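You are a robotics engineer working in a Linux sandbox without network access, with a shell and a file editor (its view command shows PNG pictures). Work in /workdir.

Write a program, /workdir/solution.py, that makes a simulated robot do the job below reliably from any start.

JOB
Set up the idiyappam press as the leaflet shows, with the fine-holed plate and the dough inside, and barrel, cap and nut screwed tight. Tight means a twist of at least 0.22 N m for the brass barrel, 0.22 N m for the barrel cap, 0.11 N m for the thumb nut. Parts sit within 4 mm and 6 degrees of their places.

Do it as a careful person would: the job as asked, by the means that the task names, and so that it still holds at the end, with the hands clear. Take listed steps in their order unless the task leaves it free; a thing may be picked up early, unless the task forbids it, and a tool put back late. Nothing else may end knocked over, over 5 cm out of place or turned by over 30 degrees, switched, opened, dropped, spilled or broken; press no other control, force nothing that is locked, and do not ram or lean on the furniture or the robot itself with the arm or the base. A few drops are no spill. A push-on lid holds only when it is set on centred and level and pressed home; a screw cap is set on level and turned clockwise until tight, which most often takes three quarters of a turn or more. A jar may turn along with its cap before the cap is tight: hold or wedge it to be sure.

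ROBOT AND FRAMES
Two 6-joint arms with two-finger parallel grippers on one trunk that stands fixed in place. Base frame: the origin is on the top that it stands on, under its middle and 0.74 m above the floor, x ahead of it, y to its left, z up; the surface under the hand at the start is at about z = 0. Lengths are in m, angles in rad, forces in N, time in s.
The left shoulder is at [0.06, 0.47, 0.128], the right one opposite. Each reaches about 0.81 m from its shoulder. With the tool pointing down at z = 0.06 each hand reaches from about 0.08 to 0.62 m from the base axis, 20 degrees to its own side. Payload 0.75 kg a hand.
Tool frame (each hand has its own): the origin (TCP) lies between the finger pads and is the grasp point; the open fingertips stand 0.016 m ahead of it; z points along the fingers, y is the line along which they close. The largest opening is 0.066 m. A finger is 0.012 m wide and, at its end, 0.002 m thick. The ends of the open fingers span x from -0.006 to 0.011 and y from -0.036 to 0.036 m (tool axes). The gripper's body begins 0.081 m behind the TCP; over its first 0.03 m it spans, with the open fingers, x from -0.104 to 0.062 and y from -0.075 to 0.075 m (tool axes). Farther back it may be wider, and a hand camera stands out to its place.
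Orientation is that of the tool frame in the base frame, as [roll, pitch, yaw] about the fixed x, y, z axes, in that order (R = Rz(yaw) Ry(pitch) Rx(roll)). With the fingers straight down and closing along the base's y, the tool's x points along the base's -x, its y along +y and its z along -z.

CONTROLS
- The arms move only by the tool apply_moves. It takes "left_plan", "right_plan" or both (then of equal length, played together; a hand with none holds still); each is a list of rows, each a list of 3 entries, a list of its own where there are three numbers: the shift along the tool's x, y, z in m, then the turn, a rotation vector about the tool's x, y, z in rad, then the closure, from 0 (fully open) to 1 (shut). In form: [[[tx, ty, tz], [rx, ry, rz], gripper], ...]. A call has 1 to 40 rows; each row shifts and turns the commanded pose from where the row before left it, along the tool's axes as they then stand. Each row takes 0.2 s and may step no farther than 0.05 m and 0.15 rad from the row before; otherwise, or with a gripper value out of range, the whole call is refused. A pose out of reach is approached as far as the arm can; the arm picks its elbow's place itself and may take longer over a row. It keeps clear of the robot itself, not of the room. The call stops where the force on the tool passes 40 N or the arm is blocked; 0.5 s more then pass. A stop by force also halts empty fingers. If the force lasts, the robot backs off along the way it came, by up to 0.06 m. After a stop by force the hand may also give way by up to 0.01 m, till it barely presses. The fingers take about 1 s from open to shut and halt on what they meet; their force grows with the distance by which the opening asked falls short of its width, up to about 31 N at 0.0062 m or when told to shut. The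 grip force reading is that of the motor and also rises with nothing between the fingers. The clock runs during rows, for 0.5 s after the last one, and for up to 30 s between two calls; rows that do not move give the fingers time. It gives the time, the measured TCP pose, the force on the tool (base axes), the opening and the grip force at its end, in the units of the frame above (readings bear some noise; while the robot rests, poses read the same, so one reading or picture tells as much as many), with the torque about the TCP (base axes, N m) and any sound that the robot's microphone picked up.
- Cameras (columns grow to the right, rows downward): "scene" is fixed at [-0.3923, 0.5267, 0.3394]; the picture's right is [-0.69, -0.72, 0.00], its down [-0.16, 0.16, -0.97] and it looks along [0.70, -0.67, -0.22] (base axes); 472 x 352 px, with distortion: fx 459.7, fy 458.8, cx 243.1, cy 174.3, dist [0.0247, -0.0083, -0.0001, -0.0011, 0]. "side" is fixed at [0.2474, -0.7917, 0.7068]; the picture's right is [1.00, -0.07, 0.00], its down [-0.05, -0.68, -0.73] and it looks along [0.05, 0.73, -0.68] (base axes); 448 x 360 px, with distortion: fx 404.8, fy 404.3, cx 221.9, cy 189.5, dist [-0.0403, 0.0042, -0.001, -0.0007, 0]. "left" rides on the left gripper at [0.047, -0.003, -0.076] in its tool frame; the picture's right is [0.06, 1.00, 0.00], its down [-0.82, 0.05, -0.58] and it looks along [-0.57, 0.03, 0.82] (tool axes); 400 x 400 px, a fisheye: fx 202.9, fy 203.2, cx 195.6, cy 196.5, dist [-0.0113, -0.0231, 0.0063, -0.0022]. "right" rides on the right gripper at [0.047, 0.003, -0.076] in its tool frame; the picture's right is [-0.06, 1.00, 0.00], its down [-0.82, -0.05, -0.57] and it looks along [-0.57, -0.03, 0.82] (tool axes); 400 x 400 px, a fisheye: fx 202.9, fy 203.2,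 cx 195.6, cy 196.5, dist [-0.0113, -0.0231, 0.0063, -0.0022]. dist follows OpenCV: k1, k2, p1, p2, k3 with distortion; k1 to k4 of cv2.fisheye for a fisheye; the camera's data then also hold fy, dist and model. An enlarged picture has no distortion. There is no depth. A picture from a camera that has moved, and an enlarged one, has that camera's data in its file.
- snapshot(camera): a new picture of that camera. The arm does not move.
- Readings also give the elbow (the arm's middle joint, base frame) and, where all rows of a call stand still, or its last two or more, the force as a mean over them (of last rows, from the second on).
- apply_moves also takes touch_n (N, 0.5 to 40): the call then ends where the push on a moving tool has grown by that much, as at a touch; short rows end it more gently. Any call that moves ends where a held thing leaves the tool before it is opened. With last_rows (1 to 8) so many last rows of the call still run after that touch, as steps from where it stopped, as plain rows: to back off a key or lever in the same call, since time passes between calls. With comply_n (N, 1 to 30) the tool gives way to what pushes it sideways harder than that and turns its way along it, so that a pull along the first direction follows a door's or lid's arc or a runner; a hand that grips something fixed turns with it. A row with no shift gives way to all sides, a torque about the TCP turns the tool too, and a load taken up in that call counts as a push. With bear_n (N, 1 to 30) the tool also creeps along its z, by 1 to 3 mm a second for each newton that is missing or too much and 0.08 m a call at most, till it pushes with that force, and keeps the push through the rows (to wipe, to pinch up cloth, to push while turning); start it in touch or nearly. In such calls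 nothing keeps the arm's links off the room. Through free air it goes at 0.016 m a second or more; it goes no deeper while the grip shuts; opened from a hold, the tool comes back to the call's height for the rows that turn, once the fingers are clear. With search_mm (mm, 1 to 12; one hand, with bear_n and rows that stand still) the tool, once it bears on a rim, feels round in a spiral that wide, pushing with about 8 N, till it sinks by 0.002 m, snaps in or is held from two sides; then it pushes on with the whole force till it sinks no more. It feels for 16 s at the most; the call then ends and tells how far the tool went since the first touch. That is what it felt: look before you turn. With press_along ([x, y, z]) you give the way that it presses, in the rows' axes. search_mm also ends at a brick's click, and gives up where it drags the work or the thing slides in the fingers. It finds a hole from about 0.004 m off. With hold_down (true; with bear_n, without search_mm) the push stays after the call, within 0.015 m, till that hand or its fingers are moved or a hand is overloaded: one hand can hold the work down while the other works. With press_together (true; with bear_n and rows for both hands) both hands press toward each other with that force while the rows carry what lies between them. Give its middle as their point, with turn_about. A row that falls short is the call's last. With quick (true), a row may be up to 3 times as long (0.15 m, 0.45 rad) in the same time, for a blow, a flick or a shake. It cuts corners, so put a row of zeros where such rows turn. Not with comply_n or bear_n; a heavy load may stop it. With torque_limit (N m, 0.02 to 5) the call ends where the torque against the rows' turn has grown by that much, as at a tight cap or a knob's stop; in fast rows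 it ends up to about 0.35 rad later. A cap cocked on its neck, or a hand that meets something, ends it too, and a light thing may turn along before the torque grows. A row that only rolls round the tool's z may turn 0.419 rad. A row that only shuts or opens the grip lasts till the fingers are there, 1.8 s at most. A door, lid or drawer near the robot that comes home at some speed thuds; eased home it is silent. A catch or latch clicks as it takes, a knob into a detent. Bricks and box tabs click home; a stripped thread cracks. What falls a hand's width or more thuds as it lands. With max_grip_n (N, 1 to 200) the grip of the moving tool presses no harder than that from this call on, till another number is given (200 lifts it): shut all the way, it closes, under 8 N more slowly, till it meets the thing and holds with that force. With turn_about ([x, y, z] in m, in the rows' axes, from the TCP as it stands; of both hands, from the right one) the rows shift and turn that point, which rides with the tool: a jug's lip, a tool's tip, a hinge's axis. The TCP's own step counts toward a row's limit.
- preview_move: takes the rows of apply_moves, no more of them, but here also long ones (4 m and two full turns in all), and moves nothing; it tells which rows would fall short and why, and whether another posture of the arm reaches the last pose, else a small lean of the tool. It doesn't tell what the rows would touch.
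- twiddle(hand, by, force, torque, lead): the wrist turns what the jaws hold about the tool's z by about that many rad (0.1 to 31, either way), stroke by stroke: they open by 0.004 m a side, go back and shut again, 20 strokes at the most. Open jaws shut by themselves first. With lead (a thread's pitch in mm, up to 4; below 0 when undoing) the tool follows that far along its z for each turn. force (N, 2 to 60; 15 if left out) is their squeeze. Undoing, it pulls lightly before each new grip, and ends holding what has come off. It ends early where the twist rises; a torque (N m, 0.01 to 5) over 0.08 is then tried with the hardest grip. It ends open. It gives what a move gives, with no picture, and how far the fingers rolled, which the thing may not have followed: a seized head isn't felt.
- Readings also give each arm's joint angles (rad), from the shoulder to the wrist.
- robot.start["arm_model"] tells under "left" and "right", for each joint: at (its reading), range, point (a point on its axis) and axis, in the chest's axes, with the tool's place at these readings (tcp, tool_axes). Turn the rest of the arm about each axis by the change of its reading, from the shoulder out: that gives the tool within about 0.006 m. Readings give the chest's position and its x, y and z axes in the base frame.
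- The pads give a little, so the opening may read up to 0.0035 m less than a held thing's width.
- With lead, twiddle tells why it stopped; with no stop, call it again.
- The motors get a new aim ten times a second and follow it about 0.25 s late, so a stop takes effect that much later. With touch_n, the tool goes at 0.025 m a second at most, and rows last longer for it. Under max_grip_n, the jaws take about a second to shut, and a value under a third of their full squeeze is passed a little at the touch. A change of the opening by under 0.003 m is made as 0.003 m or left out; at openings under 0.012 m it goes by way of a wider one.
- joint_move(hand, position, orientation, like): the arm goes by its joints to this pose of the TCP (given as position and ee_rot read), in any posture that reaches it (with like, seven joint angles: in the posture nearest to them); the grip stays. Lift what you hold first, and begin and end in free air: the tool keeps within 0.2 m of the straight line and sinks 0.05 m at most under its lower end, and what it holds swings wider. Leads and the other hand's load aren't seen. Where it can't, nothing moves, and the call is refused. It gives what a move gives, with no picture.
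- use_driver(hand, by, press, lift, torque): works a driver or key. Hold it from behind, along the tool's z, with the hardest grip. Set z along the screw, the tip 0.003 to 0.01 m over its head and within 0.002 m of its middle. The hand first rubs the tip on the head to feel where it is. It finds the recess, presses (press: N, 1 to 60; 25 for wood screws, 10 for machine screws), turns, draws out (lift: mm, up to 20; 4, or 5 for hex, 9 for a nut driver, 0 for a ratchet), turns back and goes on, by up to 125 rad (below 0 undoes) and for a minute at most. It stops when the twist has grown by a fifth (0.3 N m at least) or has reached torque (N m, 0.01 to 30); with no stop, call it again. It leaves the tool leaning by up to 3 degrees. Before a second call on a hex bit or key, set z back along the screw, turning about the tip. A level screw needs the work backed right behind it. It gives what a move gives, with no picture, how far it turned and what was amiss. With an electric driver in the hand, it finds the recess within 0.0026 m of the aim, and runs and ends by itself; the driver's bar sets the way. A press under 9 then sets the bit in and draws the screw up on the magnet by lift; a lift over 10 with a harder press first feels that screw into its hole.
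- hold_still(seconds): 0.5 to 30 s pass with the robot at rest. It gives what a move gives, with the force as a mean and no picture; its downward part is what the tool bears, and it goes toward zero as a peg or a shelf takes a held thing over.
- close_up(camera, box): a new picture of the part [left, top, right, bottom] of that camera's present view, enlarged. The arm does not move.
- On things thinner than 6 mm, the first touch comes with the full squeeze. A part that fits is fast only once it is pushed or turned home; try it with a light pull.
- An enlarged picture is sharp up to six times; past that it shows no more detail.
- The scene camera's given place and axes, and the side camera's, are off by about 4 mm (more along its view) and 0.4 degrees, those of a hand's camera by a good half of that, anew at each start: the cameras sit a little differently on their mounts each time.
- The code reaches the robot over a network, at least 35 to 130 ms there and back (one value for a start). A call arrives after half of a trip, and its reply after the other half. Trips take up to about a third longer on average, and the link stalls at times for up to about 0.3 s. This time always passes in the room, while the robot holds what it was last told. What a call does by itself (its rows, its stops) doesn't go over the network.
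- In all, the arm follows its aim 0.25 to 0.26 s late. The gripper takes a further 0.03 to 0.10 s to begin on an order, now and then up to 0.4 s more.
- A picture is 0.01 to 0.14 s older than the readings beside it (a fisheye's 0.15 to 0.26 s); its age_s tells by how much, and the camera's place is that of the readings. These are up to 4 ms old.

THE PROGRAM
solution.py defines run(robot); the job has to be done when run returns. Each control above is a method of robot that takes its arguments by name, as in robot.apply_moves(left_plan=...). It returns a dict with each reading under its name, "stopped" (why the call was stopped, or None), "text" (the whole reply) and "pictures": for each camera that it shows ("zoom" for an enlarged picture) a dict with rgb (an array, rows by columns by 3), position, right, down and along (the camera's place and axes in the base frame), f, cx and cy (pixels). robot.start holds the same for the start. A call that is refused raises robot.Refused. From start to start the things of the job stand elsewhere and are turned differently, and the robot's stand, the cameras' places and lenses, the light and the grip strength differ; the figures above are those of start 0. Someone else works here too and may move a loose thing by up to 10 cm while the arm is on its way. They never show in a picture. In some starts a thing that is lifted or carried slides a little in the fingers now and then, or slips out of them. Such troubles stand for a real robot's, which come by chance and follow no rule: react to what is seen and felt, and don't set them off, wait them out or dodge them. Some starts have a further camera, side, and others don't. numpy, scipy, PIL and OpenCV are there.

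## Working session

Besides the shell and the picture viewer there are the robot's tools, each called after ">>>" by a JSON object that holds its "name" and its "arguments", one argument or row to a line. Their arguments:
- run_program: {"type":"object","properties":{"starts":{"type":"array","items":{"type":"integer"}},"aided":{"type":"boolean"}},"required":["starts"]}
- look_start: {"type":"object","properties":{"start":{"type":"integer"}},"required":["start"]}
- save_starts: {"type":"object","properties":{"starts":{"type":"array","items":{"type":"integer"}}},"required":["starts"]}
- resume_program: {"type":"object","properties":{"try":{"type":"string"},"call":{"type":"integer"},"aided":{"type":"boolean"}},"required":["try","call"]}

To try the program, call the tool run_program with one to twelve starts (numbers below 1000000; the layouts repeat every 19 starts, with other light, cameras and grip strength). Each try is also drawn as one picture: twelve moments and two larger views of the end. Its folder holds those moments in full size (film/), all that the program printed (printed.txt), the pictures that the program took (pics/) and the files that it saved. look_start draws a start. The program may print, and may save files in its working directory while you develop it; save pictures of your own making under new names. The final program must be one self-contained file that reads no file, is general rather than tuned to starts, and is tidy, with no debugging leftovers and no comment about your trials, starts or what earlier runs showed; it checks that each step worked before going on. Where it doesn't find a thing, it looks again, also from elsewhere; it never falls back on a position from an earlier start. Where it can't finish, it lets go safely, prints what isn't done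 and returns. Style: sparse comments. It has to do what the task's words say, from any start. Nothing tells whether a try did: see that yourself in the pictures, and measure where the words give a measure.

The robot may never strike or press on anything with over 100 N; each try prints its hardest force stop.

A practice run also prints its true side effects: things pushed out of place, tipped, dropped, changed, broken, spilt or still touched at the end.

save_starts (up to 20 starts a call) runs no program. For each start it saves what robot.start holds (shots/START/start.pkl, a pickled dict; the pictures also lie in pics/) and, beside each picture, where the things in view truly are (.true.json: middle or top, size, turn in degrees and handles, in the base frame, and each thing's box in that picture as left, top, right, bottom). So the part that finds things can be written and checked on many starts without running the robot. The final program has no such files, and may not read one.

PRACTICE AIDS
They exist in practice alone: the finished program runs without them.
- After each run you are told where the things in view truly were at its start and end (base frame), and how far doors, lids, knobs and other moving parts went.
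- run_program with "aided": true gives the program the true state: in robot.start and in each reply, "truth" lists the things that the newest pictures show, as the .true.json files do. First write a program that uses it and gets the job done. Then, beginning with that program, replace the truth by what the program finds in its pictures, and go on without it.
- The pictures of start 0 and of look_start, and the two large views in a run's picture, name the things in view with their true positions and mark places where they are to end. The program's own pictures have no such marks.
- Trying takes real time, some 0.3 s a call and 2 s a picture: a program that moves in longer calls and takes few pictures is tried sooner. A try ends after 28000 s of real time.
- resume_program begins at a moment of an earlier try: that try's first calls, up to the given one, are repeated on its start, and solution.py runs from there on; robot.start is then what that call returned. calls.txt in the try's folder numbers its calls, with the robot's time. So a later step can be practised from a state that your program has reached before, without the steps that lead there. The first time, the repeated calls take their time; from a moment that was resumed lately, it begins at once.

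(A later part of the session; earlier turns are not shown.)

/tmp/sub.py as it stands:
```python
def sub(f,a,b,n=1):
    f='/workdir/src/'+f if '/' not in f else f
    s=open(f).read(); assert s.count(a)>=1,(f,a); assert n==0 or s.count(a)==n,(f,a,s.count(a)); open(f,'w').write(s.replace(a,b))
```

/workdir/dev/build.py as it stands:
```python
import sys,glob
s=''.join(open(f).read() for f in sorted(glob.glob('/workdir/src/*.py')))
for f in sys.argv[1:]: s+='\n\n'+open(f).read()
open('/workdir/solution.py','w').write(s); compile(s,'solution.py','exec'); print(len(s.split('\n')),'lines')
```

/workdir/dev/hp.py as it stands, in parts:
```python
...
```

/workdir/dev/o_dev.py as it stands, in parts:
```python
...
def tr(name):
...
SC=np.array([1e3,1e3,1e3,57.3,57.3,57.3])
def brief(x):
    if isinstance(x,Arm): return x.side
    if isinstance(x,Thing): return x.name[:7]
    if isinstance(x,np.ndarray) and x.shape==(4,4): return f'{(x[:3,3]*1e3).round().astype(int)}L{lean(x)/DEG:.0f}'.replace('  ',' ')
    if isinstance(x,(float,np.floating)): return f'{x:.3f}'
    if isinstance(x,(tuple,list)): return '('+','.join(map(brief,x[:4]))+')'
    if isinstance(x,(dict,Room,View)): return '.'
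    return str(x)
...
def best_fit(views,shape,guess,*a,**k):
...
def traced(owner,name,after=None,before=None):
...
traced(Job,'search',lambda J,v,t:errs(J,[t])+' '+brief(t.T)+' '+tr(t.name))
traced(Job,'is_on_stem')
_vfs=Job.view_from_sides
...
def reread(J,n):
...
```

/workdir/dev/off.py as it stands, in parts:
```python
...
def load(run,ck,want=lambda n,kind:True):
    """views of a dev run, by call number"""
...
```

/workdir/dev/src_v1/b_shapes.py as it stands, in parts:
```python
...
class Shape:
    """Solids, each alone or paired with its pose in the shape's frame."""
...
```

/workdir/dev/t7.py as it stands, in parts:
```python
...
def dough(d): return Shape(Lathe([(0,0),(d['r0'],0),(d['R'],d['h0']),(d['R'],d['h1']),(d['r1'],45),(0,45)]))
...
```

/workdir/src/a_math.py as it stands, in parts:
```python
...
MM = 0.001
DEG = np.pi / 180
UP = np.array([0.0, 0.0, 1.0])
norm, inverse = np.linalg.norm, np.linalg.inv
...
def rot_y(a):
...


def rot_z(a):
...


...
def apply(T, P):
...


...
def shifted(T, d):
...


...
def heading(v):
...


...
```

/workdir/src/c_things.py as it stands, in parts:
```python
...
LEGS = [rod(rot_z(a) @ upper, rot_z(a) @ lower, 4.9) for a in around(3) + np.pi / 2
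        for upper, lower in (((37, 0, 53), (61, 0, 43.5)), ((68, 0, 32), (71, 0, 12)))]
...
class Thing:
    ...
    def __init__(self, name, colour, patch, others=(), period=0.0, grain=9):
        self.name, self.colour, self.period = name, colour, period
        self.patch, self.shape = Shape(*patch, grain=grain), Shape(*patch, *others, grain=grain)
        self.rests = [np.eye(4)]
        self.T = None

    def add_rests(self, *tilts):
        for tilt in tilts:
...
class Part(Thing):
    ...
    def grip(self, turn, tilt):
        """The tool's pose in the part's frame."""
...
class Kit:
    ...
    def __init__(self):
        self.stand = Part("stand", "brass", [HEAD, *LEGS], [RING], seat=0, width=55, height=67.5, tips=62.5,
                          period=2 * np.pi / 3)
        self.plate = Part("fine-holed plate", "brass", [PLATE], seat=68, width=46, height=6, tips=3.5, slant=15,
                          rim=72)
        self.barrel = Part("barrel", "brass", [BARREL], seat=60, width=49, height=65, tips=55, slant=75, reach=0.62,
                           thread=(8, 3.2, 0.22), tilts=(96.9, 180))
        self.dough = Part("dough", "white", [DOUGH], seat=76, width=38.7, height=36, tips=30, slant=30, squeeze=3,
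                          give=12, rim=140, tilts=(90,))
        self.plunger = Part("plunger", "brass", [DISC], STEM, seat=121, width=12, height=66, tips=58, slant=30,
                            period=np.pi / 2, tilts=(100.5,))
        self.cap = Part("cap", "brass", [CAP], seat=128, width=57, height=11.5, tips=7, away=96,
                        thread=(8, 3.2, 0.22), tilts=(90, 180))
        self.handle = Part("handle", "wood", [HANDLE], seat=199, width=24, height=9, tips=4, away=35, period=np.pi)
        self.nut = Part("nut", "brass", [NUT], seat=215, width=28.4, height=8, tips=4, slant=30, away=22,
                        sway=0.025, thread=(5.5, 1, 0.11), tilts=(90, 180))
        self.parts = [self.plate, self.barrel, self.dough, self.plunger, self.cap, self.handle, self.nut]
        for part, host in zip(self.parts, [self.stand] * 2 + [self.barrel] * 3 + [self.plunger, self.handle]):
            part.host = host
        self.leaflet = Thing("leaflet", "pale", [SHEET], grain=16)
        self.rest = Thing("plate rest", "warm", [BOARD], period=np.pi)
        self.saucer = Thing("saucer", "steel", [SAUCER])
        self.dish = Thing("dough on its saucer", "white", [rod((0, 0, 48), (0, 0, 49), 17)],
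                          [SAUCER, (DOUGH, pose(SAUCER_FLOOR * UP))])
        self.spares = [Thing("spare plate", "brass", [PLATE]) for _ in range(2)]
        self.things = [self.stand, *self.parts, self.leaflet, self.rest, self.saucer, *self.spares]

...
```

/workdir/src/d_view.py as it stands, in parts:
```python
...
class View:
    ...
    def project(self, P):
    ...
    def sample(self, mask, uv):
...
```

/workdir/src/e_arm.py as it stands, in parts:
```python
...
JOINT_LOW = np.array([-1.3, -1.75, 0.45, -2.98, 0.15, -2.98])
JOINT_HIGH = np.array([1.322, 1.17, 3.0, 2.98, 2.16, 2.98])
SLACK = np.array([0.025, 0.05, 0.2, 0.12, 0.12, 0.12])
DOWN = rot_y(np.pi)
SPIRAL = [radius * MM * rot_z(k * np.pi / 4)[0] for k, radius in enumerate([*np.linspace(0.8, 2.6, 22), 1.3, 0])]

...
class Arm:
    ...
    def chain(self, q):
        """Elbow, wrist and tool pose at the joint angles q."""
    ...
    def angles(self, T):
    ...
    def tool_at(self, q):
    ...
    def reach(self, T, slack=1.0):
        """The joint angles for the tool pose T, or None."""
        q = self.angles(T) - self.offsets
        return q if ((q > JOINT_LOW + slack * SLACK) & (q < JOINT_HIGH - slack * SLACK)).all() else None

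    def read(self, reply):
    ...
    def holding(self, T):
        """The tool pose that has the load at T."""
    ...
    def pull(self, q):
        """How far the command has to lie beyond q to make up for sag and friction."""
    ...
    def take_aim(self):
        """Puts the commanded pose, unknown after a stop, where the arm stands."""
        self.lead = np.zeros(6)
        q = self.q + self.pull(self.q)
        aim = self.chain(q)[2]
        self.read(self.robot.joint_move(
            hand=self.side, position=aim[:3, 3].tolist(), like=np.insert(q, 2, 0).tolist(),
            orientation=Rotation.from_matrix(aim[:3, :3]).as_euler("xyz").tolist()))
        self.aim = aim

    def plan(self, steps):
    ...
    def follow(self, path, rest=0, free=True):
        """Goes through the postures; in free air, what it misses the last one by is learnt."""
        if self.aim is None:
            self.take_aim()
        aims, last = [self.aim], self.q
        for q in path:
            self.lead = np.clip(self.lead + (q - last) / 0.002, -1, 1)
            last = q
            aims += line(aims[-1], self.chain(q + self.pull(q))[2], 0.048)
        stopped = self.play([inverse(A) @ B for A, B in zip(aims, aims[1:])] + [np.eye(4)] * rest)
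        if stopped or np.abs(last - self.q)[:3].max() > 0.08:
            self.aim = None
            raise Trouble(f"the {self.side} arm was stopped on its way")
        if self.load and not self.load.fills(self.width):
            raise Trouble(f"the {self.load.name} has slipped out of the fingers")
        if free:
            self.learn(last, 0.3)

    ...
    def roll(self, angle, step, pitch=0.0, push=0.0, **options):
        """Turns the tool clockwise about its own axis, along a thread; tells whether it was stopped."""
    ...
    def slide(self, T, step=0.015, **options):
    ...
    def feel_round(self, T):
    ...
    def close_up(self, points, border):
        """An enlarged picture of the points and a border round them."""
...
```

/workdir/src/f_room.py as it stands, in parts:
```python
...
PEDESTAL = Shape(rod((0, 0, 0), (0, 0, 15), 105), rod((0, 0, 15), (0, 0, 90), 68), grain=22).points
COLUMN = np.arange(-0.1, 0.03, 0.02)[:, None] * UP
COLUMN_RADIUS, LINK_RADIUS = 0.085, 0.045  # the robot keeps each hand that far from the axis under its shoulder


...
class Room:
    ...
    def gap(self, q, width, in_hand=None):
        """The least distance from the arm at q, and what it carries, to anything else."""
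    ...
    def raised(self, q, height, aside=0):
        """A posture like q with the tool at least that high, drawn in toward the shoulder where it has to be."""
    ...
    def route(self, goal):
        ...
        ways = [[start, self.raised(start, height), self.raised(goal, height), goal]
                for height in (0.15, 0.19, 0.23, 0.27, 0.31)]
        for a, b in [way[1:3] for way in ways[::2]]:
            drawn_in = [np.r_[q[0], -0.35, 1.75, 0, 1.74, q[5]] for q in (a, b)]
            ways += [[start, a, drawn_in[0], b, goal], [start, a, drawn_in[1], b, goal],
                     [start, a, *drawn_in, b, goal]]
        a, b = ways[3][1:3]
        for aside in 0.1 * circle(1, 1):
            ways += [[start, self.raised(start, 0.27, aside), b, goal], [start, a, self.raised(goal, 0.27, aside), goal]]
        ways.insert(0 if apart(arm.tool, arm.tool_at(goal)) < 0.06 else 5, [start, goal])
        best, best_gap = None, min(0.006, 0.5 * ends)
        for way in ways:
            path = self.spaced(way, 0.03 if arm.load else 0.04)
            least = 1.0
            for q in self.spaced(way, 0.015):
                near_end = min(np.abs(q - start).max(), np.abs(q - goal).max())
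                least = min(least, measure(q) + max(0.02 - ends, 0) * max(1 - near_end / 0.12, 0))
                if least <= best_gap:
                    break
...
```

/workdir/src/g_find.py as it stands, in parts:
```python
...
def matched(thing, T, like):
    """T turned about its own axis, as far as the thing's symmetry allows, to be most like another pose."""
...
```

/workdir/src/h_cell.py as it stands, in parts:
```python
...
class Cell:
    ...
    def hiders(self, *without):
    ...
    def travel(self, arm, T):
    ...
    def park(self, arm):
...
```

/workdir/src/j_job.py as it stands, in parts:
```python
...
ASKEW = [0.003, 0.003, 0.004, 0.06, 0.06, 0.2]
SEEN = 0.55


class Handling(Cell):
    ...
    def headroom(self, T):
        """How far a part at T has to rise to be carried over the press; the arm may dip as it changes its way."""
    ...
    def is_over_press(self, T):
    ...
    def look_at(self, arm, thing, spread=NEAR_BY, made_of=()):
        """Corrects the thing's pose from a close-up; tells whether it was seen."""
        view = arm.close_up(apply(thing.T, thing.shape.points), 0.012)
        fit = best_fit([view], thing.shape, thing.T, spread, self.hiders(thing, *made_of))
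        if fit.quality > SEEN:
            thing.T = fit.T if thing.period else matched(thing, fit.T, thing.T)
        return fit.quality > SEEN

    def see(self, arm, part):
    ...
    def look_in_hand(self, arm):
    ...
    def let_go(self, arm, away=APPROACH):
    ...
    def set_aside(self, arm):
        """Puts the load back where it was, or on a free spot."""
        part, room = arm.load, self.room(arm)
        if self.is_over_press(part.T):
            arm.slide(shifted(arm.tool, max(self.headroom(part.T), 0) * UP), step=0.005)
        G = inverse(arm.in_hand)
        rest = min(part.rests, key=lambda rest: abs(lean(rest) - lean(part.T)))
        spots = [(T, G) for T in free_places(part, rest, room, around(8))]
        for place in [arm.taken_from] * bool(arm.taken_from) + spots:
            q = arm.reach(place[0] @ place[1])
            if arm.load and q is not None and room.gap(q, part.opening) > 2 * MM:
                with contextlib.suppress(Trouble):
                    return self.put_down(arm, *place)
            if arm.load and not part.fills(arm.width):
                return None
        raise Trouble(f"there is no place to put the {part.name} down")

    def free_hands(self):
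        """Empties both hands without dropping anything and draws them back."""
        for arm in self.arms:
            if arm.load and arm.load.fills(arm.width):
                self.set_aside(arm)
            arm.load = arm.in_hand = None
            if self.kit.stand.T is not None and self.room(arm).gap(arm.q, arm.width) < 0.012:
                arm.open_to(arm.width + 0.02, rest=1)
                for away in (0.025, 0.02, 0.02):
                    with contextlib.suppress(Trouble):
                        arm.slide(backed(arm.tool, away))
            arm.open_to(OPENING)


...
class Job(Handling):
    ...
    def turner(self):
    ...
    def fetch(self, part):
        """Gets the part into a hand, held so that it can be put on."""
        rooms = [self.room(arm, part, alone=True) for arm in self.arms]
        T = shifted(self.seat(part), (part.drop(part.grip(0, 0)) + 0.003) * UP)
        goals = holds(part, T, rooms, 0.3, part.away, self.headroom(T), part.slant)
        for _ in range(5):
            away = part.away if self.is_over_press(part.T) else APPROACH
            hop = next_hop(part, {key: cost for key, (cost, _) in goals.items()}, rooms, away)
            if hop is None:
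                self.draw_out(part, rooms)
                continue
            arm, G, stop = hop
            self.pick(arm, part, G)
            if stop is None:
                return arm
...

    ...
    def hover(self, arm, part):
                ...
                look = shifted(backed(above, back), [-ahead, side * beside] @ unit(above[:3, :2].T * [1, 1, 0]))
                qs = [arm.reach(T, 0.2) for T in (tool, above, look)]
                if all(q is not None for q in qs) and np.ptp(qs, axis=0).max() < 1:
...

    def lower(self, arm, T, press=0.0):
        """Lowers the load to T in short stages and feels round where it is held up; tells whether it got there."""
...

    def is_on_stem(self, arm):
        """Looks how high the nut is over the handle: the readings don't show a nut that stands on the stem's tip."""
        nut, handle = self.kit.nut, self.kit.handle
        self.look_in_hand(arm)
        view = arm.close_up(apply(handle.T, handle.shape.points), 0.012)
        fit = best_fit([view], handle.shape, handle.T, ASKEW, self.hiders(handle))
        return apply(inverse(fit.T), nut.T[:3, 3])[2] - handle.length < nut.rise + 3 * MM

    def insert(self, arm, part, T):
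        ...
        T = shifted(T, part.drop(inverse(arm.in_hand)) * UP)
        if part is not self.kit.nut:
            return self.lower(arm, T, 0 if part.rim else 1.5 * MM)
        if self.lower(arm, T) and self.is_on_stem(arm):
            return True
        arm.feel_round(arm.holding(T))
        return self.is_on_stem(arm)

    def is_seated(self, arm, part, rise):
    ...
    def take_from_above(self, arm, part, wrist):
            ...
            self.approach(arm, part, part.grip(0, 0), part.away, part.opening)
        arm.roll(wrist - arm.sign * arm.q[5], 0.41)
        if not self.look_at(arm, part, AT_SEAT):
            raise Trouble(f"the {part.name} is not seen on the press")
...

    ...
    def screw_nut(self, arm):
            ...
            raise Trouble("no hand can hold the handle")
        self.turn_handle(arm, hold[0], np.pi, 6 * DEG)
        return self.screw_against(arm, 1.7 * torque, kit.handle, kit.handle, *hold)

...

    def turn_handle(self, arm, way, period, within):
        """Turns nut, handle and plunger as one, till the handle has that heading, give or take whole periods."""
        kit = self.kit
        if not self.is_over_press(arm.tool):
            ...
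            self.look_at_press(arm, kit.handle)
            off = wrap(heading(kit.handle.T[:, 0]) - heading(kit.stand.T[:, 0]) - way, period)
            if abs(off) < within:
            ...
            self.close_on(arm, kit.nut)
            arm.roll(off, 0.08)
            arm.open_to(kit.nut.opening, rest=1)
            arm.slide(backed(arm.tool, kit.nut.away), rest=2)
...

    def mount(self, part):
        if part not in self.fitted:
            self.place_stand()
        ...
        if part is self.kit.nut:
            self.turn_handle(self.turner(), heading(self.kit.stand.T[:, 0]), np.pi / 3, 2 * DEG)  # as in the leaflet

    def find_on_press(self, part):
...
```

```bash
cd /workdir; python3 - <<'E'
exec(open('/tmp/sub.py').read())
sub('e_arm.py','''DOWN = rot_y(np.pi)
''','''LEEWAY = np.array([0, 0.02, 0.13, 0.03, 0.01, 0.03])
DOWN = rot_y(np.pi)
''')
sub('e_arm.py','''        """The joint angles for the tool pose T, or None."""
        q = self.angles(T) - self.offsets
        return q if ((q > JOINT_LOW + slack * SLACK) & (q < JOINT_HIGH - slack * SLACK)).all() else None
''','''        """The joint angles for the tool pose T, or None. Plans keep some slack; a motion may use the leeway too."""
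        q, margin = self.angles(T) - self.offsets, slack * SLACK if slack else -LEEWAY
        return q if ((q > JOINT_LOW + margin) & (q < JOINT_HIGH - margin)).all() else None
''')
sub('e_arm.py','''        self.lead = np.zeros(6)
        self.follow([self.q], free=False)
''','''        if self.aim is None:
            return self.take_aim()
        self.lead = np.zeros(6)
        self.follow([self.q], free=False)
''')
sub('c_things.py','''        self.T = None

    def add_rests''','''        self.T, self.least_fit = None, 0.55

    def add_rests''')
sub('c_things.py','''        self.parts = [self.plate,''','''        self.nut.least_fit = 0.46  # its side mirrors what is round it
        self.parts = [self.plate,''')
sub('j_job.py','SEEN = 0.55\n','')
sub('j_job.py','''        if fit.quality > SEEN:
            thing.T = fit.T if thing.period else matched(thing, fit.T, thing.T)
        return fit.quality > SEEN
''','''        if fit.quality > thing.least_fit:
            thing.T = fit.T if thing.period else matched(thing, fit.T, thing.T)
        return fit.quality > thing.least_fit
''')
sub('j_job.py','fit.quality > SEEN','fit.quality > part.least_fit',4)
sub('j_job.py','''        if self.is_over_press(part.T):
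            arm.slide(shifted(arm.tool, max(self.headroom(part.T), 0) * UP), step=0.005)
        G = inverse''','''        if self.is_over_press(part.T):
            try:
                arm.slide(shifted(arm.tool, max(self.headroom(part.T), 0) * UP), step=0.005)
            except Trouble:
                return self.let_go(arm, part.away)
        G = inverse''')
sub('j_job.py','''        """Puts the load back where it was, or on a free spot."""''','''        """Puts the load back where it was, or on a free spot; if it doesn't come off the press, it is left there."""''')
sub('j_job.py','''        for arm in self.arms:
            with contextlib.suppress(*troubles):
                self.park(arm)
''','''        for arm in self.arms:
            with contextlib.suppress(*troubles):
                if arm.load is None:
                    self.park(arm)
''')
sub('j_job.py','part.away, self.headroom(T), part.slant)','part.away, self.headroom(T) + 0.006, part.slant)')
sub('j_job.py','qs = [arm.reach(T, 0.2) for T in (tool, above, look)]','qs = [arm.reach(T, 0.05) for T in (tool, above, look)]')
sub('j_job.py','''    def is_on_stem(self, arm):
        """Looks how high the nut is over the handle: the readings don't show a nut that stands on the stem's tip."""
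        nut, handle = self.kit.nut, self.kit.handle
        self.look_in_hand(arm)
        view = arm.close_up(apply(handle.T, handle.shape.points), 0.012)
        fit = best_fit([view], handle.shape, handle.T, ASKEW, self.hiders(handle))
        return apply(inverse(fit.T), nut.T[:3, 3])[2] - handle.length < nut.rise + 3 * MM
''','''    def handle_height(self, arm):
        handle = self.kit.handle
        view = arm.close_up(apply(handle.T, handle.shape.points), 0.012)
        fit = best_fit([view], handle.shape, handle.T, ASKEW, self.hiders(handle))
        return handle.T[2, 3] - apply(inverse(fit.T), handle.T[:3, 3])[2]

    def set_nut_on(self, arm, T):
        """A nut that stands on the stem's tip gets down as well, but it takes the plunger and the handle with it."""
        before = self.handle_height(arm)
        self.lower(arm, T)
        for again in (False, True):
            if again:
                arm.feel_round(arm.holding(T))
            self.look_in_hand(arm)
            if arm.load.T[2, 3] - T[2, 3] + before - self.handle_height(arm) < 3.7 * MM:
                return True
        return False
''')
sub('j_job.py','''        if part is not self.kit.nut:
            return self.lower(arm, T, 0 if part.rim else 1.5 * MM)
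        if self.lower(arm, T) and self.is_on_stem(arm):
            return True
        arm.feel_round(arm.holding(T))
        return self.is_on_stem(arm)
''','''        return self.set_nut_on(arm, T) if part is self.kit.nut else self.lower(arm, T, 0 if part.rim else 1.5 * MM)
''')
sub('j_job.py','''        arm.roll(wrist - arm.sign * arm.q[5], 0.41)
''','''        sag = (part.T @ part.grip(0, 0))[2, 3] + 0.003 - arm.tool[2, 3]
        if sag > MM:
            arm.slide(shifted(arm.tool, sag * UP), rest=1, free=False)
        arm.roll(wrist - arm.sign * arm.q[5], 0.41)
''')
sub('j_job.py','''    def turn_handle(self, arm, way, period, within):
        """Turns nut, handle and plunger as one, till the handle has that heading, give or take whole periods."""
''','''    def sunk(self):
        """How far the plunger has gone into the dough."""
        return self.kit.stand.T[2, 3] + self.kit.handle.seat - self.kit.handle.T[2, 3]

    def turn_handle(self, arm, way, within):
        """Turns nut, handle and plunger as one, bearing their weight, till the handle has that heading."""
''')
sub('j_job.py','- way, period)','- way, np.pi)')
sub('j_job.py','''            arm.roll(off, 0.08)
''','''            arm.slide(shifted(arm.tool, max(self.sunk() + MM, 0) * UP), step=0.002, free=False)
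            arm.roll(off, 0.08)
''')
sub('j_job.py','self.turn_handle(arm, hold[0], np.pi, 6 * DEG)','self.turn_handle(arm, hold[0], 6 * DEG)')
sub('j_job.py','''            self.turn_handle(self.turner(), heading(self.kit.stand.T[:, 0]), np.pi / 3, 2 * DEG)  # as in the leaflet
''','''            self.line_up_handle()
''')
sub('j_job.py','''    def mount(self, part):
''','''    def line_up_handle(self):
        """Turns the handle to the legs as the leaflet shows, and on by sixths while the plunger sits too deep."""
        stand, handle = self.kit.stand, self.kit.handle
        nearest = round((heading(handle.T[:, 0]) - heading(stand.T[:, 0])) / (np.pi / 3))
        for sixths in range(nearest, nearest + 6):
            self.turn_handle(self.turner(), heading(stand.T[:, 0]) + sixths * np.pi / 3, 2 * DEG)
            if self.sunk() < 1.1 * MM:
                break

    def mount(self, part):
''')
sub('f_room.py','''COLUMN = np.arange(-0.1, 0.03, 0.02)[:, None] * UP
COLUMN_RADIUS, LINK_RADIUS = 0.085, 0.045  # the robot keeps each hand that far from the axis under its shoulder
''','''COLUMN, COLUMN_RADIUS = np.arange(-0.1, 0.03, 0.02)[:, None] * UP, 0.085  # under a shoulder; its hand is kept off
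LINK_RADIUS = 0.045
''')
sub('f_room.py','''            ways += [[start, self.raised(start, 0.27, aside), b, goal], [start, a, self.raised(goal, 0.27, aside), goal]]
''','''            ways += [[start, self.raised(start, 0.27, aside), b, goal],
                     [start, a, self.raised(goal, 0.27, aside), goal]]
''')
sub('/workdir/dev/o_dev.py',"traced(Job,'is_on_stem')","traced(Job,'set_nut_on'); traced(Job,'line_up_handle',lambda J:f'sunk {J.sunk()*1e3:.1f} '+tr('plunger')); traced(Job,'handle_height',lambda J,a:f'nut {a.load.T[2,3]*1e3:.1f}')")
sub('/workdir/dev/o_dev.py',"return f'{x:.3f}'","return f'{x:.4f}'")
E
awk 'length>120{print FILENAME": "FNR}' src/*.py; grep -n "def turn_handle" -A26 src/j_job.py
cat > dev/o_t.py <<'E'
_pv=Job.set_nut_on
def pv(J,arm,T):
    for dz in (14,18,22,26,30):
        S=shifted(arm.tool,dz*MM*UP); q=arm.angles(S)-arm.offsets; A=arm.chain(q+arm.pull(q))[2]
        r=RB.preview_move(**arm.plan([inverse(arm.aim)@A])); print(dz,q.round(3),arm.offsets[2].round(3),r['text'][:160].replace('\n',' '))
    Job.set_nut_on=_pv; return _pv(J,arm,T)
Job.set_nut_on=pv
def run(robot,_run=run):
    global RESUME
    RESUME='/workdir/runs/069_start27/ck_552.pkl'; _run(robot)
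E
python3 dev/build.py dev/o_dev.py dev/o_t.py
```

```text
src/g_find.py: 107
462:    def turn_handle(self, arm, way, within):
463-        """Turns nut, handle and plunger as one, bearing their weight, till the handle has that heading."""
464-        kit = self.kit
465-        if not self.is_over_press(arm.tool):
466-            self.park(arm.mate)
467-            self.take_from_above(arm, kit.nut, 0)
468-            arm.slide(backed(arm.tool, kit.nut.away), rest=2)
469-        way -= heading(kit.stand.T[:, 0])
470-        for _ in range(5):
471-            if not self.look_round(arm, kit.handle):
472-                raise Trouble("the handle is not seen on the press")
473-            self.look_at_press(arm, kit.handle)
474-            off = wrap(heading(kit.handle.T[:, 0]) - heading(kit.stand.T[:, 0]) - way, np.pi)
475-            if abs(off) < within:
476-                return
477-            self.take_from_above(arm, kit.nut, -off / 2)
478-            self.close_on(arm, kit.nut)
479-            arm.slide(shifted(arm.tool, max(self.sunk() + MM, 0) * UP), step=0.002, free=False)
480-            arm.roll(off, 0.08)
481-            arm.open_to(kit.nut.opening, rest=1)
482-            arm.slide(backed(arm.tool, kit.nut.away), rest=2)
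483-        raise Trouble("the handle does not turn as it should")
484-
485-    def line_up_handle(self):
486-        """Turns the handle to the legs as the leaflet shows, and on by sixths while the plunger sits too deep."""
487-        stand, handle = self.kit.stand, self.kit.handle
488-        nearest = round((heading(handle.T[:, 0]) - heading(stand.T[:, 0])) / (np.pi / 3))
2174 lines
```

```bash
cd /workdir; cat src/g_find.py
```

```text
# ---------------------------------------------------------------- finding things

ON_TABLE = [0.01, 0.01, 0.0001, 0.002, 0.002, 0.3]
NEAR_BY = [0.008, 0.008, 0.003, 0.015, 0.015, 0.3]
ROUGHLY = [0.02, 0.02, 0.02, 0.1, 0.1, 0.3]
ANYHOW = [0.02, 0.02, 0.02, 0.3, 0.3, 0.3]


def overlap(view, thing, T):
    """How well the thing at T covers its colour in the view (None if out of sight), and a better T."""
    pieces = [view.project(apply(T, P)) for P in thing.patch.pieces]
    uv, middle = np.concatenate(pieces), apply(T, thing.patch.middle)
    if view.sample(view.free, uv).mean() < 0.55:
        return None, T
    pad = int(0.012 * view.focal[0] / norm(middle - view.eye)) + 1
    low, high = np.clip(uv.min(0) - pad, 0, None).astype(int), np.clip(uv.max(0) + pad, 0, view.size).astype(int)
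    window = np.s_[low[1]:high[1], low[0]:high[0]]
    free = view.free[window]
    drawn = paint(np.zeros(free.shape, np.uint8), [piece - low for piece in pieces], 1)
    seen = view.colours[thing.colour][window] & free & (cv2.dilate(drawn, np.ones((2 * pad + 1,) * 2)) > 0)
    drawn = (drawn > 0) & free
    if not seen.any() or not drawn.any():
        return 0.0, T
    step = (np.argwhere(seen).mean(0) - np.argwhere(drawn).mean(0))[::-1]
    shift = view.at_height(view.project(middle[None]) + step, middle[2])[0] - middle
    return (seen & drawn).sum() / (seen | drawn).sum(), shifted(T, shift)


def match(views, thing, T):
    scores = [s for s in (overlap(view, thing, T)[0] for view in views) if s is not None]
    return sum(scores) / (len(scores) + 0.2)


def turned(thing, T, angle):
    middle = pose(thing.centre(T))
    return middle @ spin(angle) @ inverse(middle) @ T


def matched(thing, T, like):
    """T turned about its own axis, as far as the thing's symmetry allows, to be most like another pose."""
    turn = heading(like[:3, 0] @ T[:3, :3])
    return T @ spin(turn - wrap(turn, thing.period) if thing.period else turn)


def is_round(thing, T):
    return not thing.period and abs(T[2, 2]) > 0.99


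def align(view, thing, T):
    """T shifted and turned on the table to cover the thing's colour."""
    for angle in (0.2, 0.1, 0.05):
        options = [T] if is_round(thing, T) else [turned(thing, T, a) for a in (0, -angle, angle)]
        T = max((overlap(view, thing, S) for S in options), key=lambda result: result[0] or 0)[1]
    return T


def blobs(view, colour):
    """Middles and areas of the patches of a colour; thin glints are left out."""
    mask = (view.colours[colour] & view.free).astype(np.uint8)
    kernel = np.ones((1 + 2 * int(view.focal[0] / 100),) * 2, np.uint8)
    mask = cv2.morphologyEx(mask, cv2.MORPH_OPEN if colour in ("steel", "white") else cv2.MORPH_CLOSE, kernel)
    _, _, stats, middles = cv2.connectedComponentsWithStats(mask)
    return [(uv, area) for uv, area in zip(middles[1:], stats[1:, 4]) if area > 25]


def guesses(view, thing, allowed):
    for (uv, area), rest in itertools.product(blobs(view, thing.colour), thing.rests):
        middle = apply(rest, thing.patch.middle)
        spot = view.at_height(uv, middle[2])[0]
        extent = np.sqrt(area) * norm(spot - view.eye) / view.focal[0]
        if allowed(spot) and 0.35 < extent / thing.patch.radius < 3:
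            period = thing.period if thing.period and rest[2, 2] > 0.99 else 2 * np.pi
            angles = [0] if is_round(thing, rest) else np.arange(0, period - 0.01, 0.45)
            options = [pose(spot) @ spin(a) @ pose(-middle) @ rest for a in angles]
            scored = sorted(((overlap(view, thing, T)[0] or 0, i) for i, T in enumerate(options)), reverse=True)
            yield from (align(view, thing, options[i]) for score, i in scored[:2] if score > 0.25)


def alike(thing, A, B):
    turn = abs(wrap(heading(A[:, 0]) - heading(B[:, 0]), thing.period or 2 * np.pi))
    return norm(A[:3, 3] - B[:3, 3]) < 0.008 and A[:3, 2] @ B[:3, 2] > 0.95 and (turn < 0.3 or is_round(thing, A))


def candidates(views, thing, allowed, hiders=(), spread=ON_TABLE):
    """The likeliest poses of the thing, best first, each with a score of colour and edges."""
    scored = [(match(views, thing, T), T) for view in views for T in guesses(view, thing, allowed)]
    distinct = []
    for score, T in sorted(scored, key=lambda item: -item[0]):
        if score > 0.25 and len(distinct) < 5 and not any(alike(thing, T, S) for S in distinct):
            distinct.append(T)
    found = []
    for T in distinct:
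        near = sorted(views, key=lambda view: -(overlap(view, thing, T)[0] or 0))[:4]
        blurs = WIDE[4 - min(int(near[0].focal[0] / 100), 4):]
        fit = Fit(near, thing.shape, T, spread, hiders, blurs)
        found.append(((match(views, thing, fit.T) + fit.quality) / 2, fit.T))
    return sorted(found, key=lambda item: 0.05 * lean(item[1]) - item[0])


def legs_heading(sights):
    """The stand's turn that puts its legs on brass; each sight is a view and the stand's place in it."""
    legs = Shape(*LEGS, grain=4).points

    def on_brass(turn):
        return sum(view.sample(view.free * (2 * view.colours["brass"] - 1), view.project(p + legs @ rot_z(turn).T)).sum()
                   for view, p in sights)

    return max(around(120)[:40], key=on_brass)


class Strays:
    """Pictures that are 1 where a colour shows that no known thing explains, and -1 where it is absent."""

    def __init__(self, views, colour, known):
        self.views, self.pictures = views, []
        for view in views:
            grain = view.focal[0] / 150
            kernel = np.ones((int(2 * grain),) * 2)
            shown = cv2.morphologyEx(view.colours[colour].astype(np.uint8), cv2.MORPH_CLOSE, kernel)
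            pieces = [view.project(apply(thing.T, P)) for thing in known for P in thing.patch.pieces]
            self.pictures.append(cv2.GaussianBlur(paint((2.0 * shown - 1) * view.free, pieces, 0), (0, 0), grain))

    def likeliest_spot(self):
        grid = np.moveaxis(np.mgrid[-0.1:0.6:0.005, -0.66:0.66:0.005, 0.008:0.04:0.012], 0, -1)
        P = grid.reshape(-1, 3)
        votes = sum(view.sample(picture, view.project(P)) for view, picture in zip(self.views, self.pictures))
        votes = cv2.GaussianBlur(votes.reshape(grid.shape[:3]), (0, 0), 1.4)
        return P[votes.argmax()] if votes.max() > 0.5 else None

    def covered(self, clouds):
        """For each cloud of points, about how much of the colour it covers, less what it covers besides."""
        total = 0
        for view, picture in zip(self.views, self.pictures):
            uv = view.project(clouds.reshape(-1, 3))
            share = view.sample(picture, uv).reshape(len(clouds), -1).mean(1)
            uv = uv.reshape(len(clouds), -1, 2) / view.focal
            uv -= uv.mean(1, keepdims=True)
            total += share * np.sqrt(np.abs(np.linalg.det(uv.transpose(0, 2, 1) @ uv)))
        return total

    def poses(self, thing, spot, count=300):
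        """Unlike poses near the spot in which the thing covers its colour, by a random search; best first."""
        random = np.random.default_rng(0)
        X = random.choice(thing.shape.points, 90) - thing.shape.middle
        R, p, best = Rotation.random(count, random).as_matrix(), np.tile(spot, (count, 1)), np.full(count, -np.inf)
        agility = random.choice([0, 0.5], (count, 1))  # half of them keep their turn, so that no way of lying is lost
        for step in np.geomspace(1, 0.04, 150):
            new_R = Rotation.from_rotvec(step * agility * random.normal(size=p.shape)).as_matrix() @ R
            new_p = p + step * 0.012 * random.normal(size=p.shape)
            new_p[:, 2] = np.maximum(new_p[:, 2], -(new_R[:, 2] @ X.T).min(1))
            score = self.covered(X @ new_R.transpose(0, 2, 1) + new_p[:, None])
            better = score > best
            R[better], p[better], best[better] = new_R[better], new_p[better], score[better]
        steepest, found = max(np.pi / 2, *map(lean, thing.rests)) + 0.2, []
        for i in np.argsort(-best):
            T = pose(p[i], R[i]) @ pose(-thing.shape.middle)
            if best[i] > 0.5 * best.max() and lean(T) < steepest and all(T[:3, 2] @ S[:3, 2] < 0.93 for S in found):
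                found.append(T)
        return found


def find_leaflet(views, leaflet):
    """The pose at which the sheet is pale and what lies round its lower part is not, or None."""
    face = [(x, 0, z) for x in np.linspace(-0.195, 0.195, 7) for z in (0.015, 0.06, 0.14)]
    sides = [(x, 0, z) for x in (-0.235, 0.235) for z in (0.01, 0.03, 0.06, 0.09)]
    front = [(x, -0.115, 0) for x in np.linspace(-0.2, 0.2, 7)]
    points = np.r_[apply(SHEET[1], face + sides), front]
    sign = np.r_[np.ones(len(face)), np.full(len(sides) + len(front), -1.4)]
    places = [pose((x, y, 0), rot_z(a)) for x in np.arange(0.36, 0.85, 0.018) for y in np.arange(-0.45, 0.45, 0.025)
              for a in np.arange(-2.0, -1.1, 0.08)]
    P, seen, pale = np.concatenate([apply(T, points) for T in places]), 0.3, 0
    for view in views:
        uv = view.project(P)
        free = view.sample(view.free, uv)
        seen, pale = seen + free, pale + free * (view.sample(view.colours["pale"], uv) - 0.5)
    scores = (pale / seen).reshape(len(places), -1) @ sign / len(sign)
    if scores.max() > 0.2:
        return Fit(views, leaflet.shape, places[scores.argmax()], ON_TABLE, blurs=(5, 3, 2, 1)).T
    return None


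def hole_count(view, T):
    """How many separate holes show in the face of a plate at T."""
    x, y = np.mgrid[-0.02:0.02:160j, -0.02:0.02:160j]
    top = 8 * MM if T[:3, 2] @ (view.eye - T[:3, 3]) > 0 else 0
    uv = view.project(apply(T, np.c_[x.ravel(), y.ravel(), np.full(x.size, top)]))
    face = cv2.remap(view.lab[..., 0], uv.reshape(160, 160, 2).astype(np.float32), None, cv2.INTER_LINEAR)
    ground = cv2.morphologyEx(face, cv2.MORPH_CLOSE, np.ones((15, 15)))
    dark = (face < 0.86 * ground) & (np.hypot(x, y) < 0.02)
    areas = cv2.connectedComponentsWithStats(dark.astype(np.uint8))[2][1:, 4]
    return int(((areas > 6) & (areas < 150)).sum())


def calibrate_mount(arm):
    """Finds where the camera sits on the hand from the open fingertips."""
    tips = Shape(*(Wire((FINGERTIP + [0, arm.width / 2 / MM, 0]) * [1, side, 1]) for side in (-1, 1)))
    view = arm.close_up(apply(arm.tool, tips.points), 0.006)
    view.free[:] = True
    spread = [0.003] * 3 + [0.002] * 3
    fits = [Fit([view], tips, arm.tool @ pose((x, y, 0)), spread, blurs=WIDE)
            for x, y in itertools.product((-0.003, 0, 0.003), repeat=2)]
    best = max(fits, key=quality)
    if best.quality > 0.6:
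        arm.mount = arm.seen_mount = inverse(best.T) @ view.T


def most_unlike(postures, count):
    """So many of the postures, as unlike each other as may be, in the order of the wrist's roll."""
    scaled = np.reshape(postures, (-1, 6)) * [2, 2, 2, 1.5, 1.5, 0.5]
    chosen = [0][:len(postures)]
    while len(chosen) < min(count, len(postures)):
        chosen.append(np.min([norm(scaled - scaled[i], axis=1) for i in chosen], 0).argmax())
    return sorted((postures[i] for i in chosen), key=lambda q: q[5])


def calibrate_joints(arms, sights, stand):
    """Fits the arms' joint offsets to sights (view, fit) of the stand; gives its pose and each sight's miss."""
    spread = np.tile([0.02, 0.006, 0.006, 0.045, 0.02, 0.05] + [0.0004] * 3 + [0.003] * 3, len(arms))
    floor = np.diag([0.0003 ** 2] * 3 + [0.002 ** 2] * 3)
    weights = [np.linalg.inv(np.linalg.cholesky(4 * np.linalg.inv(fit.information + np.eye(6)) + floor))
               for _, fit in sights]
    seen = [inverse(view.T) @ fit.T for view, fit in sights]

    def settle(x):
        for arm, y in zip(arms, x[3:].reshape(-1, 12)):
            arm.offsets, arm.mount = y[:6], nudge(arm.seen_mount, y[6:])
        T = pose((x[0], x[1], 0), rot_z(x[2]))
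        return T, [gap(view.arm.tool_at(view.q) @ view.arm.mount @ S, T) for (view, _), S in zip(sights, seen)]

    def residuals(x):
        return np.concatenate([W @ miss for W, miss in zip(weights, settle(x)[1])] + [x[3:] / spread])

    start = np.r_[stand[:2, 3], heading(stand[:, 0]), np.concatenate([np.r_[a.offsets, np.zeros(6)] for a in arms])]
    T, misses = settle(least_squares(residuals, start, loss="soft_l1", x_scale=0.01).x)
    for arm in arms:
        arm.read(arm.reply)
    return T, norm(np.array(misses)[:, :3], axis=1)
```

>>> {"name": "resume_program", "arguments": {
  "try": "069_start27",
  "call": 552,
  "aided": true
}}

```text
start 27: the program ran to its end; ended at 1269 s after 262 calls; force stops 0; side effects: none; picture: runs/074_start27/film.png
truly, at the start (base frame, m): press stand middle [0.276, 0.011, 0.036], turned -102.0 degrees; fine-holed plate middle [0.406, 0.279, 0.026], turned -93.0 degrees; dough roll middle [0.265, 0.39, 0.027], turned -75.0 degrees; brass plunger middle [0.425, -0.114, 0.053], turned -34.0 degrees; cross handle middle [0.212, -0.331, 0.008], turned -32.0 degrees; brass barrel middle [0.162, 0.207, 0.029], turned 140.0 degrees; barrel cap middle [0.221, -0.139, 0.012], turned -87.0 degrees; thumb nut middle [0.361, -0.242, 0.01], turned 86.0 degrees; slotted plate middle [0.401, 0.199, 0.026], turned -63.0 degrees; plate rest middle [0.406, 0.279, 0.011], turned -93.0 degrees; leaflet middle [0.615, 0.096, 0.133], turned -94.0 degrees; star plate middle [0.41, 0.359, 0.026], turned -93.0 degrees; steel saucer middle [0.265, 0.39, 0.006], turned -75.0 degrees
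truly, at the end (base frame, m): press stand middle [0.274, 0.04, 0.036], turned -108.0 degrees; fine-holed plate middle [0.274, 0.04, 0.072], turned -148.0 degrees; dough roll middle [0.275, 0.038, 0.098], turned -26.0 degrees; brass plunger middle [0.274, 0.04, 0.173], turned -18.0 degrees; cross handle middle [0.273, 0.04, 0.207], turned -109.0 degrees; brass barrel middle [0.274, 0.04, 0.1], turned -110.0 degrees; barrel cap middle [0.274, 0.04, 0.14], turned -129.0 degrees; thumb nut middle [0.274, 0.04, 0.224], turned -124.0 degrees; steel saucer middle [0.265, 0.39, 0.006], turned -75.0 degrees; star plate middle [0.41, 0.359, 0.026], turned -93.0 degrees; plate rest middle [0.406, 0.279, 0.011], turned -93.0 degrees; slotted plate middle [0.401, 0.199, 0.026], turned -63.0 degrees; steel canister middle [0.69, 0.62, 0.068], turned -76.0 degrees
14 [1.12 0.57 0.66 0.15 1.63 2.66] 0.002 every row is in reach
18 [1.12 0.58 0.62 0.15 1.65 2.66] 0.002 every row is in reach
22 [1.12 0.59 0.59 0.15 1.67 2.67] 0.002 every row is in reach
26 [1.12 0.6  0.55 0.15 1.7  2.67] 0.002 every row is in reach
30 [1.12 0.62 0.5  0.15 1.73 2.68] 0.002 every row is in reach
left to do: [] calls 814 t 1269 cpu 38
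```

```bash
cd /workdir; python3 dev/lg.py 074_start27 552 820 | grep -v "close_on\|fit nut q0.[67]\|fit stand\|fit cap q0.[678]\|^[0-9]* [0-9]* stroke\|^[0-9]* [0-9]* handle_h\|!!" | cut -c1-130; python3 dev/hp.py 074 12
```

```text
# 074_start27
552 882 == mount nut: ck_552
552 882 mount nut
552 882 place_stand
552 882 hop nut right tilt 15 None
552 882 pick right nut [1 6 19]L165
563 900 put_on right nut
567 908 fit handle q0.76 d [-0.2 0.1 -0.5 0. 0. 0. ] at [271.5 40. 198.8] L0.1 err [-2.5 -0. -0.2]
569 912 lower right [272 40 230]L0
572 916 -> lower True left [0.4 0.4 0.1 -0.1 0.1 -0.1]
573 917 entry [0.3 -0.3 13.1 -0.2 0.1 -0.2]
573 917 insert right nut [272 40 215]L0
578 917 set_nut_on right [272 40 220]L0
579 917 fit handle q0.82 d [0.1 0.3 1.4 -0.3 0.4 -0.4] at [271.7 40.3 200.2] L0.6 err [-2.3 0.3 1.2]
579 917 -> handle_height 0.2002 nut 227.9
579 917 lower right [272 40 220]L0
581 920 -> lower True left [0.2 -0.3 0.8 0.1 -0. -0.1]
583 920 fit handle q0.80 d [-0.4 0.2 0.4 0. 0.2 -0.5] at [271.2 40.2 199.2] L0.3 err [-2.8 0.2 1.2]
583 920 -> handle_height 0.1992 nut 221.8
583 920 -> set_nut_on True
583 920 -> insert True
585 923 is_seated right nut 0.0055
587 923 fit handle q0.78 d [-1.2 0.4 -1.4 -0.1 0.1 -0.3] at [270.8 40.2 197.7] L0.1 err [-3.2 0.3 0.7]
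588 923 -> is_seated True
588 923 == tighten nut: ck_588
588 923 tighten nut
589 931 screw_against left 0.0770 plunger cap 2.0944 [-3 0 42]L90
599 949 screw left nut 0.0770
617 978 -> stroke (5.1918,False) true [0.274, 0.04, 0.229] yaw -18.0 tilt 0 z239.7
629 999 -> stroke (5.1965,False) true [0.273, 0.041, 0.229] yaw 42.0 tilt 1 z241.0
639 1019 -> stroke (5.1931,False) true [0.273, 0.041, 0.228] yaw 106.0 tilt 1 z240.9
648 1039 -> stroke (5.1907,False) true [0.272, 0.041, 0.228] yaw 173.0 tilt 2 z240.5
660 1061 -> stroke (5.1911,False) true [0.273, 0.042, 0.227] yaw -123.0 tilt 2 z239.4
669 1080 -> stroke (5.1966,False) true [0.272, 0.042, 0.226] yaw -63.0 tilt 2 z245.1
682 1102 -> stroke (5.1914,False) true [0.272, 0.042, 0.225] yaw 0.0 tilt 2 z233.9
692 1117 -> stroke (1.7165,True) true [0.273, 0.041, 0.224] yaw -89.0 tilt 1 z233.8
706 1132 -> stroke (0.4099,True) true [0.274, 0.039, 0.223] yaw -114.0 tilt 0 z229.9
707 1133 -> screw True
711 1145 -> screw_against True
711 1145 turn_handle left 2.0944 0.1047
711 1145 look_round left handle
712 1145 -> look_round True
714 1145 fit handle q0.75 d [-1.1 -0.3 -2.6 0.1 -0.2 -0.6] at [269.5 39.7 196.2] L0.3 err [-4.6 -0.4 -0.8]
725 1161 look_round left handle
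726 1161 -> look_round True
728 1161 fit handle q0.79 d [0.5 0.8 -2.3 0. 0.1 0.8] at [271.2 40.2 197.2] L0.2 err [-3.8 -0.9 1.2]
728 1161 screw_against left 0.1870 handle handle 2.0944 [-64 0 8]L90
731 1169 fit handle q0.67 d [1.1 0.4 -0.8 -0.4 -0.4 -0.5] at [272.3 40.6 196.3] L0.6 err [-2.8 -0.4 0.3]
733 1171 fit handle q0.68 d [-0.2 0.1 -0.2 0. -0. -0.1] at [272.1 40.7 196.1] L0.6 err [-2.9 -0.3 0.1]
735 1173 fit handle q0.72 d [-0.2 0.3 0.4 0. 0. 0. ] at [271.9 41. 196.5] L0.5 err [-3.2 0. 0.5]
738 1176 screw left nut 0.1870
747 1192 -> stroke (1.2428,True) true [0.275, 0.04, 0.223] yaw 119.0 tilt 0 z233.4
757 1203 -> stroke (0.1832,True) true [0.275, 0.04, 0.224] yaw 110.0 tilt 0 z235.6
758 1204 -> screw True
762 1213 -> screw_against True
762 1213 is_seated left nut 0
764 1213 fit handle q0.79 d [0.1 0.8 -2. 0.2 -0.1 0.3] at [270.6 40.6 196.8] L0.3 err [-4.4 -0.4 0.8]
765 1213 -> is_seated True
765 1213 -> tighten true [0.275, 0.04, 0.222] yaw 110.0 tilt 0
765 1213 line_up_handle
765 1213 turn_handle left 2.3077 0.0349
765 1213 look_round left handle
766 1213 -> look_round True
768 1213 fit handle q0.80 d [0.1 0.9 -2.3 0.2 -0.1 -0.1] at [270.7 40.7 197.1] L0.3 err [-4.4 -0.3 1.1]
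777 1230 look_round left handle
778 1230 -> look_round True
780 1230 fit handle q0.84 d [-0.7 1. -2.2 0.1 0.1 0.1] at [270.2 40.3 196.8] L0.3 err [-3.9 -0.8 0.8]
780 1230 turn_handle left 3.3540 0.0349
780 1230 look_round left handle
781 1230 -> look_round True
783 1230 fit handle q0.83 d [-0.7 1.1 -2.2 0.1 0.1 0. ] at [270.2 40.4 196.8] L0.3 err [-3.9 -0.7 0.8]
792 1245 look_round left handle
793 1245 -> look_round True
795 1245 fit handle q0.82 d [-1.1 -0.5 -1.8 0.1 0. -0.1] at [269.7 38.8 197.1] L0.2 err [-3.3 -0.2 0.1]
795 1245 turn_handle left 4.3987 0.0349
795 1245 look_round left handle
796 1245 -> look_round True
798 1245 fit handle q0.80 d [-1.1 -0.4 -1.8 0.1 0. -0.2] at [269.6 38.9 197.1] L0.2 err [-3.4 -0.1 0.1]
808 1261 look_round left handle
809 1261 -> look_round True
811 1261 fit handle q0.78 d [-1.2 -0.3 0. 0.1 0.3 0.2] at [269.6 39.2 198.8] L0.3 err [-3.4 -0.8 -0.2]
811 1261 -> line_up_handle sunk -0.0 true [0.274, 0.04, 0.173] yaw -18.0 tilt 0
811 1261 -> mount true [0.274, 0.04, 0.224] yaw -124.0 tilt 0
811 1261 free_hands
start27 552 553:0
```

```bash
cd /workdir; cat > dev/o_t.py <<'E'
def go(J):
    arm=J.arms[1]; reread(J,552); arm.take_aim()
    for q2 in (0.5,0.45,0.4,0.35,0.32,0.29,0.26):
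        q=np.array([0.8,0.65,q2,0,1.7,0]); A=arm.chain(q+arm.pull(q))[2]
        r=RB.preview_move(**arm.plan([inverse(arm.aim)@A])); print(q2,r['text'][:200].replace('\n',' '))
    J.park(J.arms[0])
    for q2 in (0.5,0.4,0.35,0.32):
        q=np.array([0.8,0.65,q2,0,1.7,0])
        try: J.travel(arm,arm.tool_at(q)) if q2==0.5 else arm.slide(arm.tool_at(q),step=0.004,rest=1)
        except Trouble as e: print(e, arm.reply['text'][-200:])
        print(q2,arm.q.round(3),(gap(arm.tool,arm.tool_at(q))*SC).round(1))
def run(robot,_run=run):
    global RESUME
    RESUME='/workdir/runs/069_start27/ck_552.pkl'; _run(robot)
E
python3 - <<'E'
exec(open('/tmp/sub.py').read())
sub('g_find.py','''    legs = Shape(*LEGS, grain=4).points

    def on_brass(turn):
        return sum(view.sample(view.free * (2 * view.colours["brass"] - 1), view.project(p + legs @ rot_z(turn).T)).sum()
                   for view, p in sights)
''','''    def on_brass(turn):
        return sum(view.sample(brass, view.project(p + legs @ rot_z(turn).T)).sum() for view, p, brass in sights)

    legs = Shape(*LEGS, grain=4).points
    sights = [(view, p, view.free * (2 * view.colours["brass"] - 1)) for view, p in sights]''')
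sub('g_find.py','''for view, p in sights]
    return max''','''for view, p in sights]
    return max''')
E
grep -n "def legs_heading" -A10 src/g_find.py; python3 dev/build.py dev/o_dev.py dev/o_t.py
```

```text
102:def legs_heading(sights):
103-    """The stand's turn that puts its legs on brass; each sight is a view and the stand's place in it."""
104-    def on_brass(turn):
105-        return sum(view.sample(brass, view.project(p + legs @ rot_z(turn).T)).sum() for view, p, brass in sights)
106-
107-    legs = Shape(*LEGS, grain=4).points
108-    sights = [(view, p, view.free * (2 * view.colours["brass"] - 1)) for view, p in sights]
109-    return max(around(120)[:40], key=on_brass)
110-
111-
112-class Strays:
2177 lines
```

>>> {"name": "resume_program", "arguments": {
  "try": "069_start27",
  "call": 552,
  "aided": true
}}

```text
start 27: the program ran to its end; ended at 899 s after 14 calls; force stops 0; side effects: none; picture: runs/075_start27/film.png
truly, at the start (base frame, m): press stand middle [0.276, 0.011, 0.036], turned -102.0 degrees; fine-holed plate middle [0.406, 0.279, 0.026], turned -93.0 degrees; dough roll middle [0.265, 0.39, 0.027], turned -75.0 degrees; brass plunger middle [0.425, -0.114, 0.053], turned -34.0 degrees; cross handle middle [0.212, -0.331, 0.008], turned -32.0 degrees; brass barrel middle [0.162, 0.207, 0.029], turned 140.0 degrees; barrel cap middle [0.221, -0.139, 0.012], turned -87.0 degrees; thumb nut middle [0.361, -0.242, 0.01], turned 86.0 degrees; slotted plate middle [0.401, 0.199, 0.026], turned -63.0 degrees; plate rest middle [0.406, 0.279, 0.011], turned -93.0 degrees; leaflet middle [0.615, 0.096, 0.133], turned -94.0 degrees; star plate middle [0.41, 0.359, 0.026], turned -93.0 degrees; steel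 saucer middle [0.265, 0.39, 0.006], turned -75.0 degrees
truly, at the end (base frame, m): press stand middle [0.274, 0.04, 0.036], turned -108.0 degrees; brass plunger middle [0.275, 0.04, 0.173], turned -60.0 degrees; cross handle middle [0.274, 0.04, 0.207], turned -150.0 degrees; brass barrel middle [0.274, 0.04, 0.1], turned -110.0 degrees; barrel cap middle [0.274, 0.04, 0.14], turned -129.0 degrees; thumb nut middle [0.361, -0.242, 0.01], turned 86.0 degrees; steel saucer middle [0.265, 0.39, 0.006], turned -75.0 degrees; star plate middle [0.41, 0.359, 0.026], turned -93.0 degrees; leaflet middle [0.615, 0.096, 0.133], turned -94.0 degrees; plate rest middle [0.406, 0.279, 0.011], turned -93.0 degrees; slotted plate middle [0.401, 0.199, 0.026], turned -63.0 degrees; steel canister middle [0.69, 0.62, 0.068], turned -76.0 degrees
0.5 every row is in reach
0.45 every row is in reach
0.4 every row is in reach
0.35 every row is in reach
0.32 every row is in reach
0.29 every row is in reach
0.26 every row is in reach
0.5 [ 0.81  0.65  0.51  0.    1.69 -0.  ] [-2.3  3.2 -3.4 -0.2  0.1  0.5]
0.4 [0.8  0.67 0.37 0.   1.73 0.  ] [ 0.  -0.9  0.  -0.2  0.4 -0.2]
0.35 [0.8  0.65 0.32 0.   1.71 0.  ] [-0.8 -1.4  8.7  0.8 -0.6 -0.2]
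0.32 [ 0.8   0.64  0.35 -0.01  1.68 -0.  ] [ 1.5 -0.3 -2.4 -0.3 -0.2 -0.1]
```

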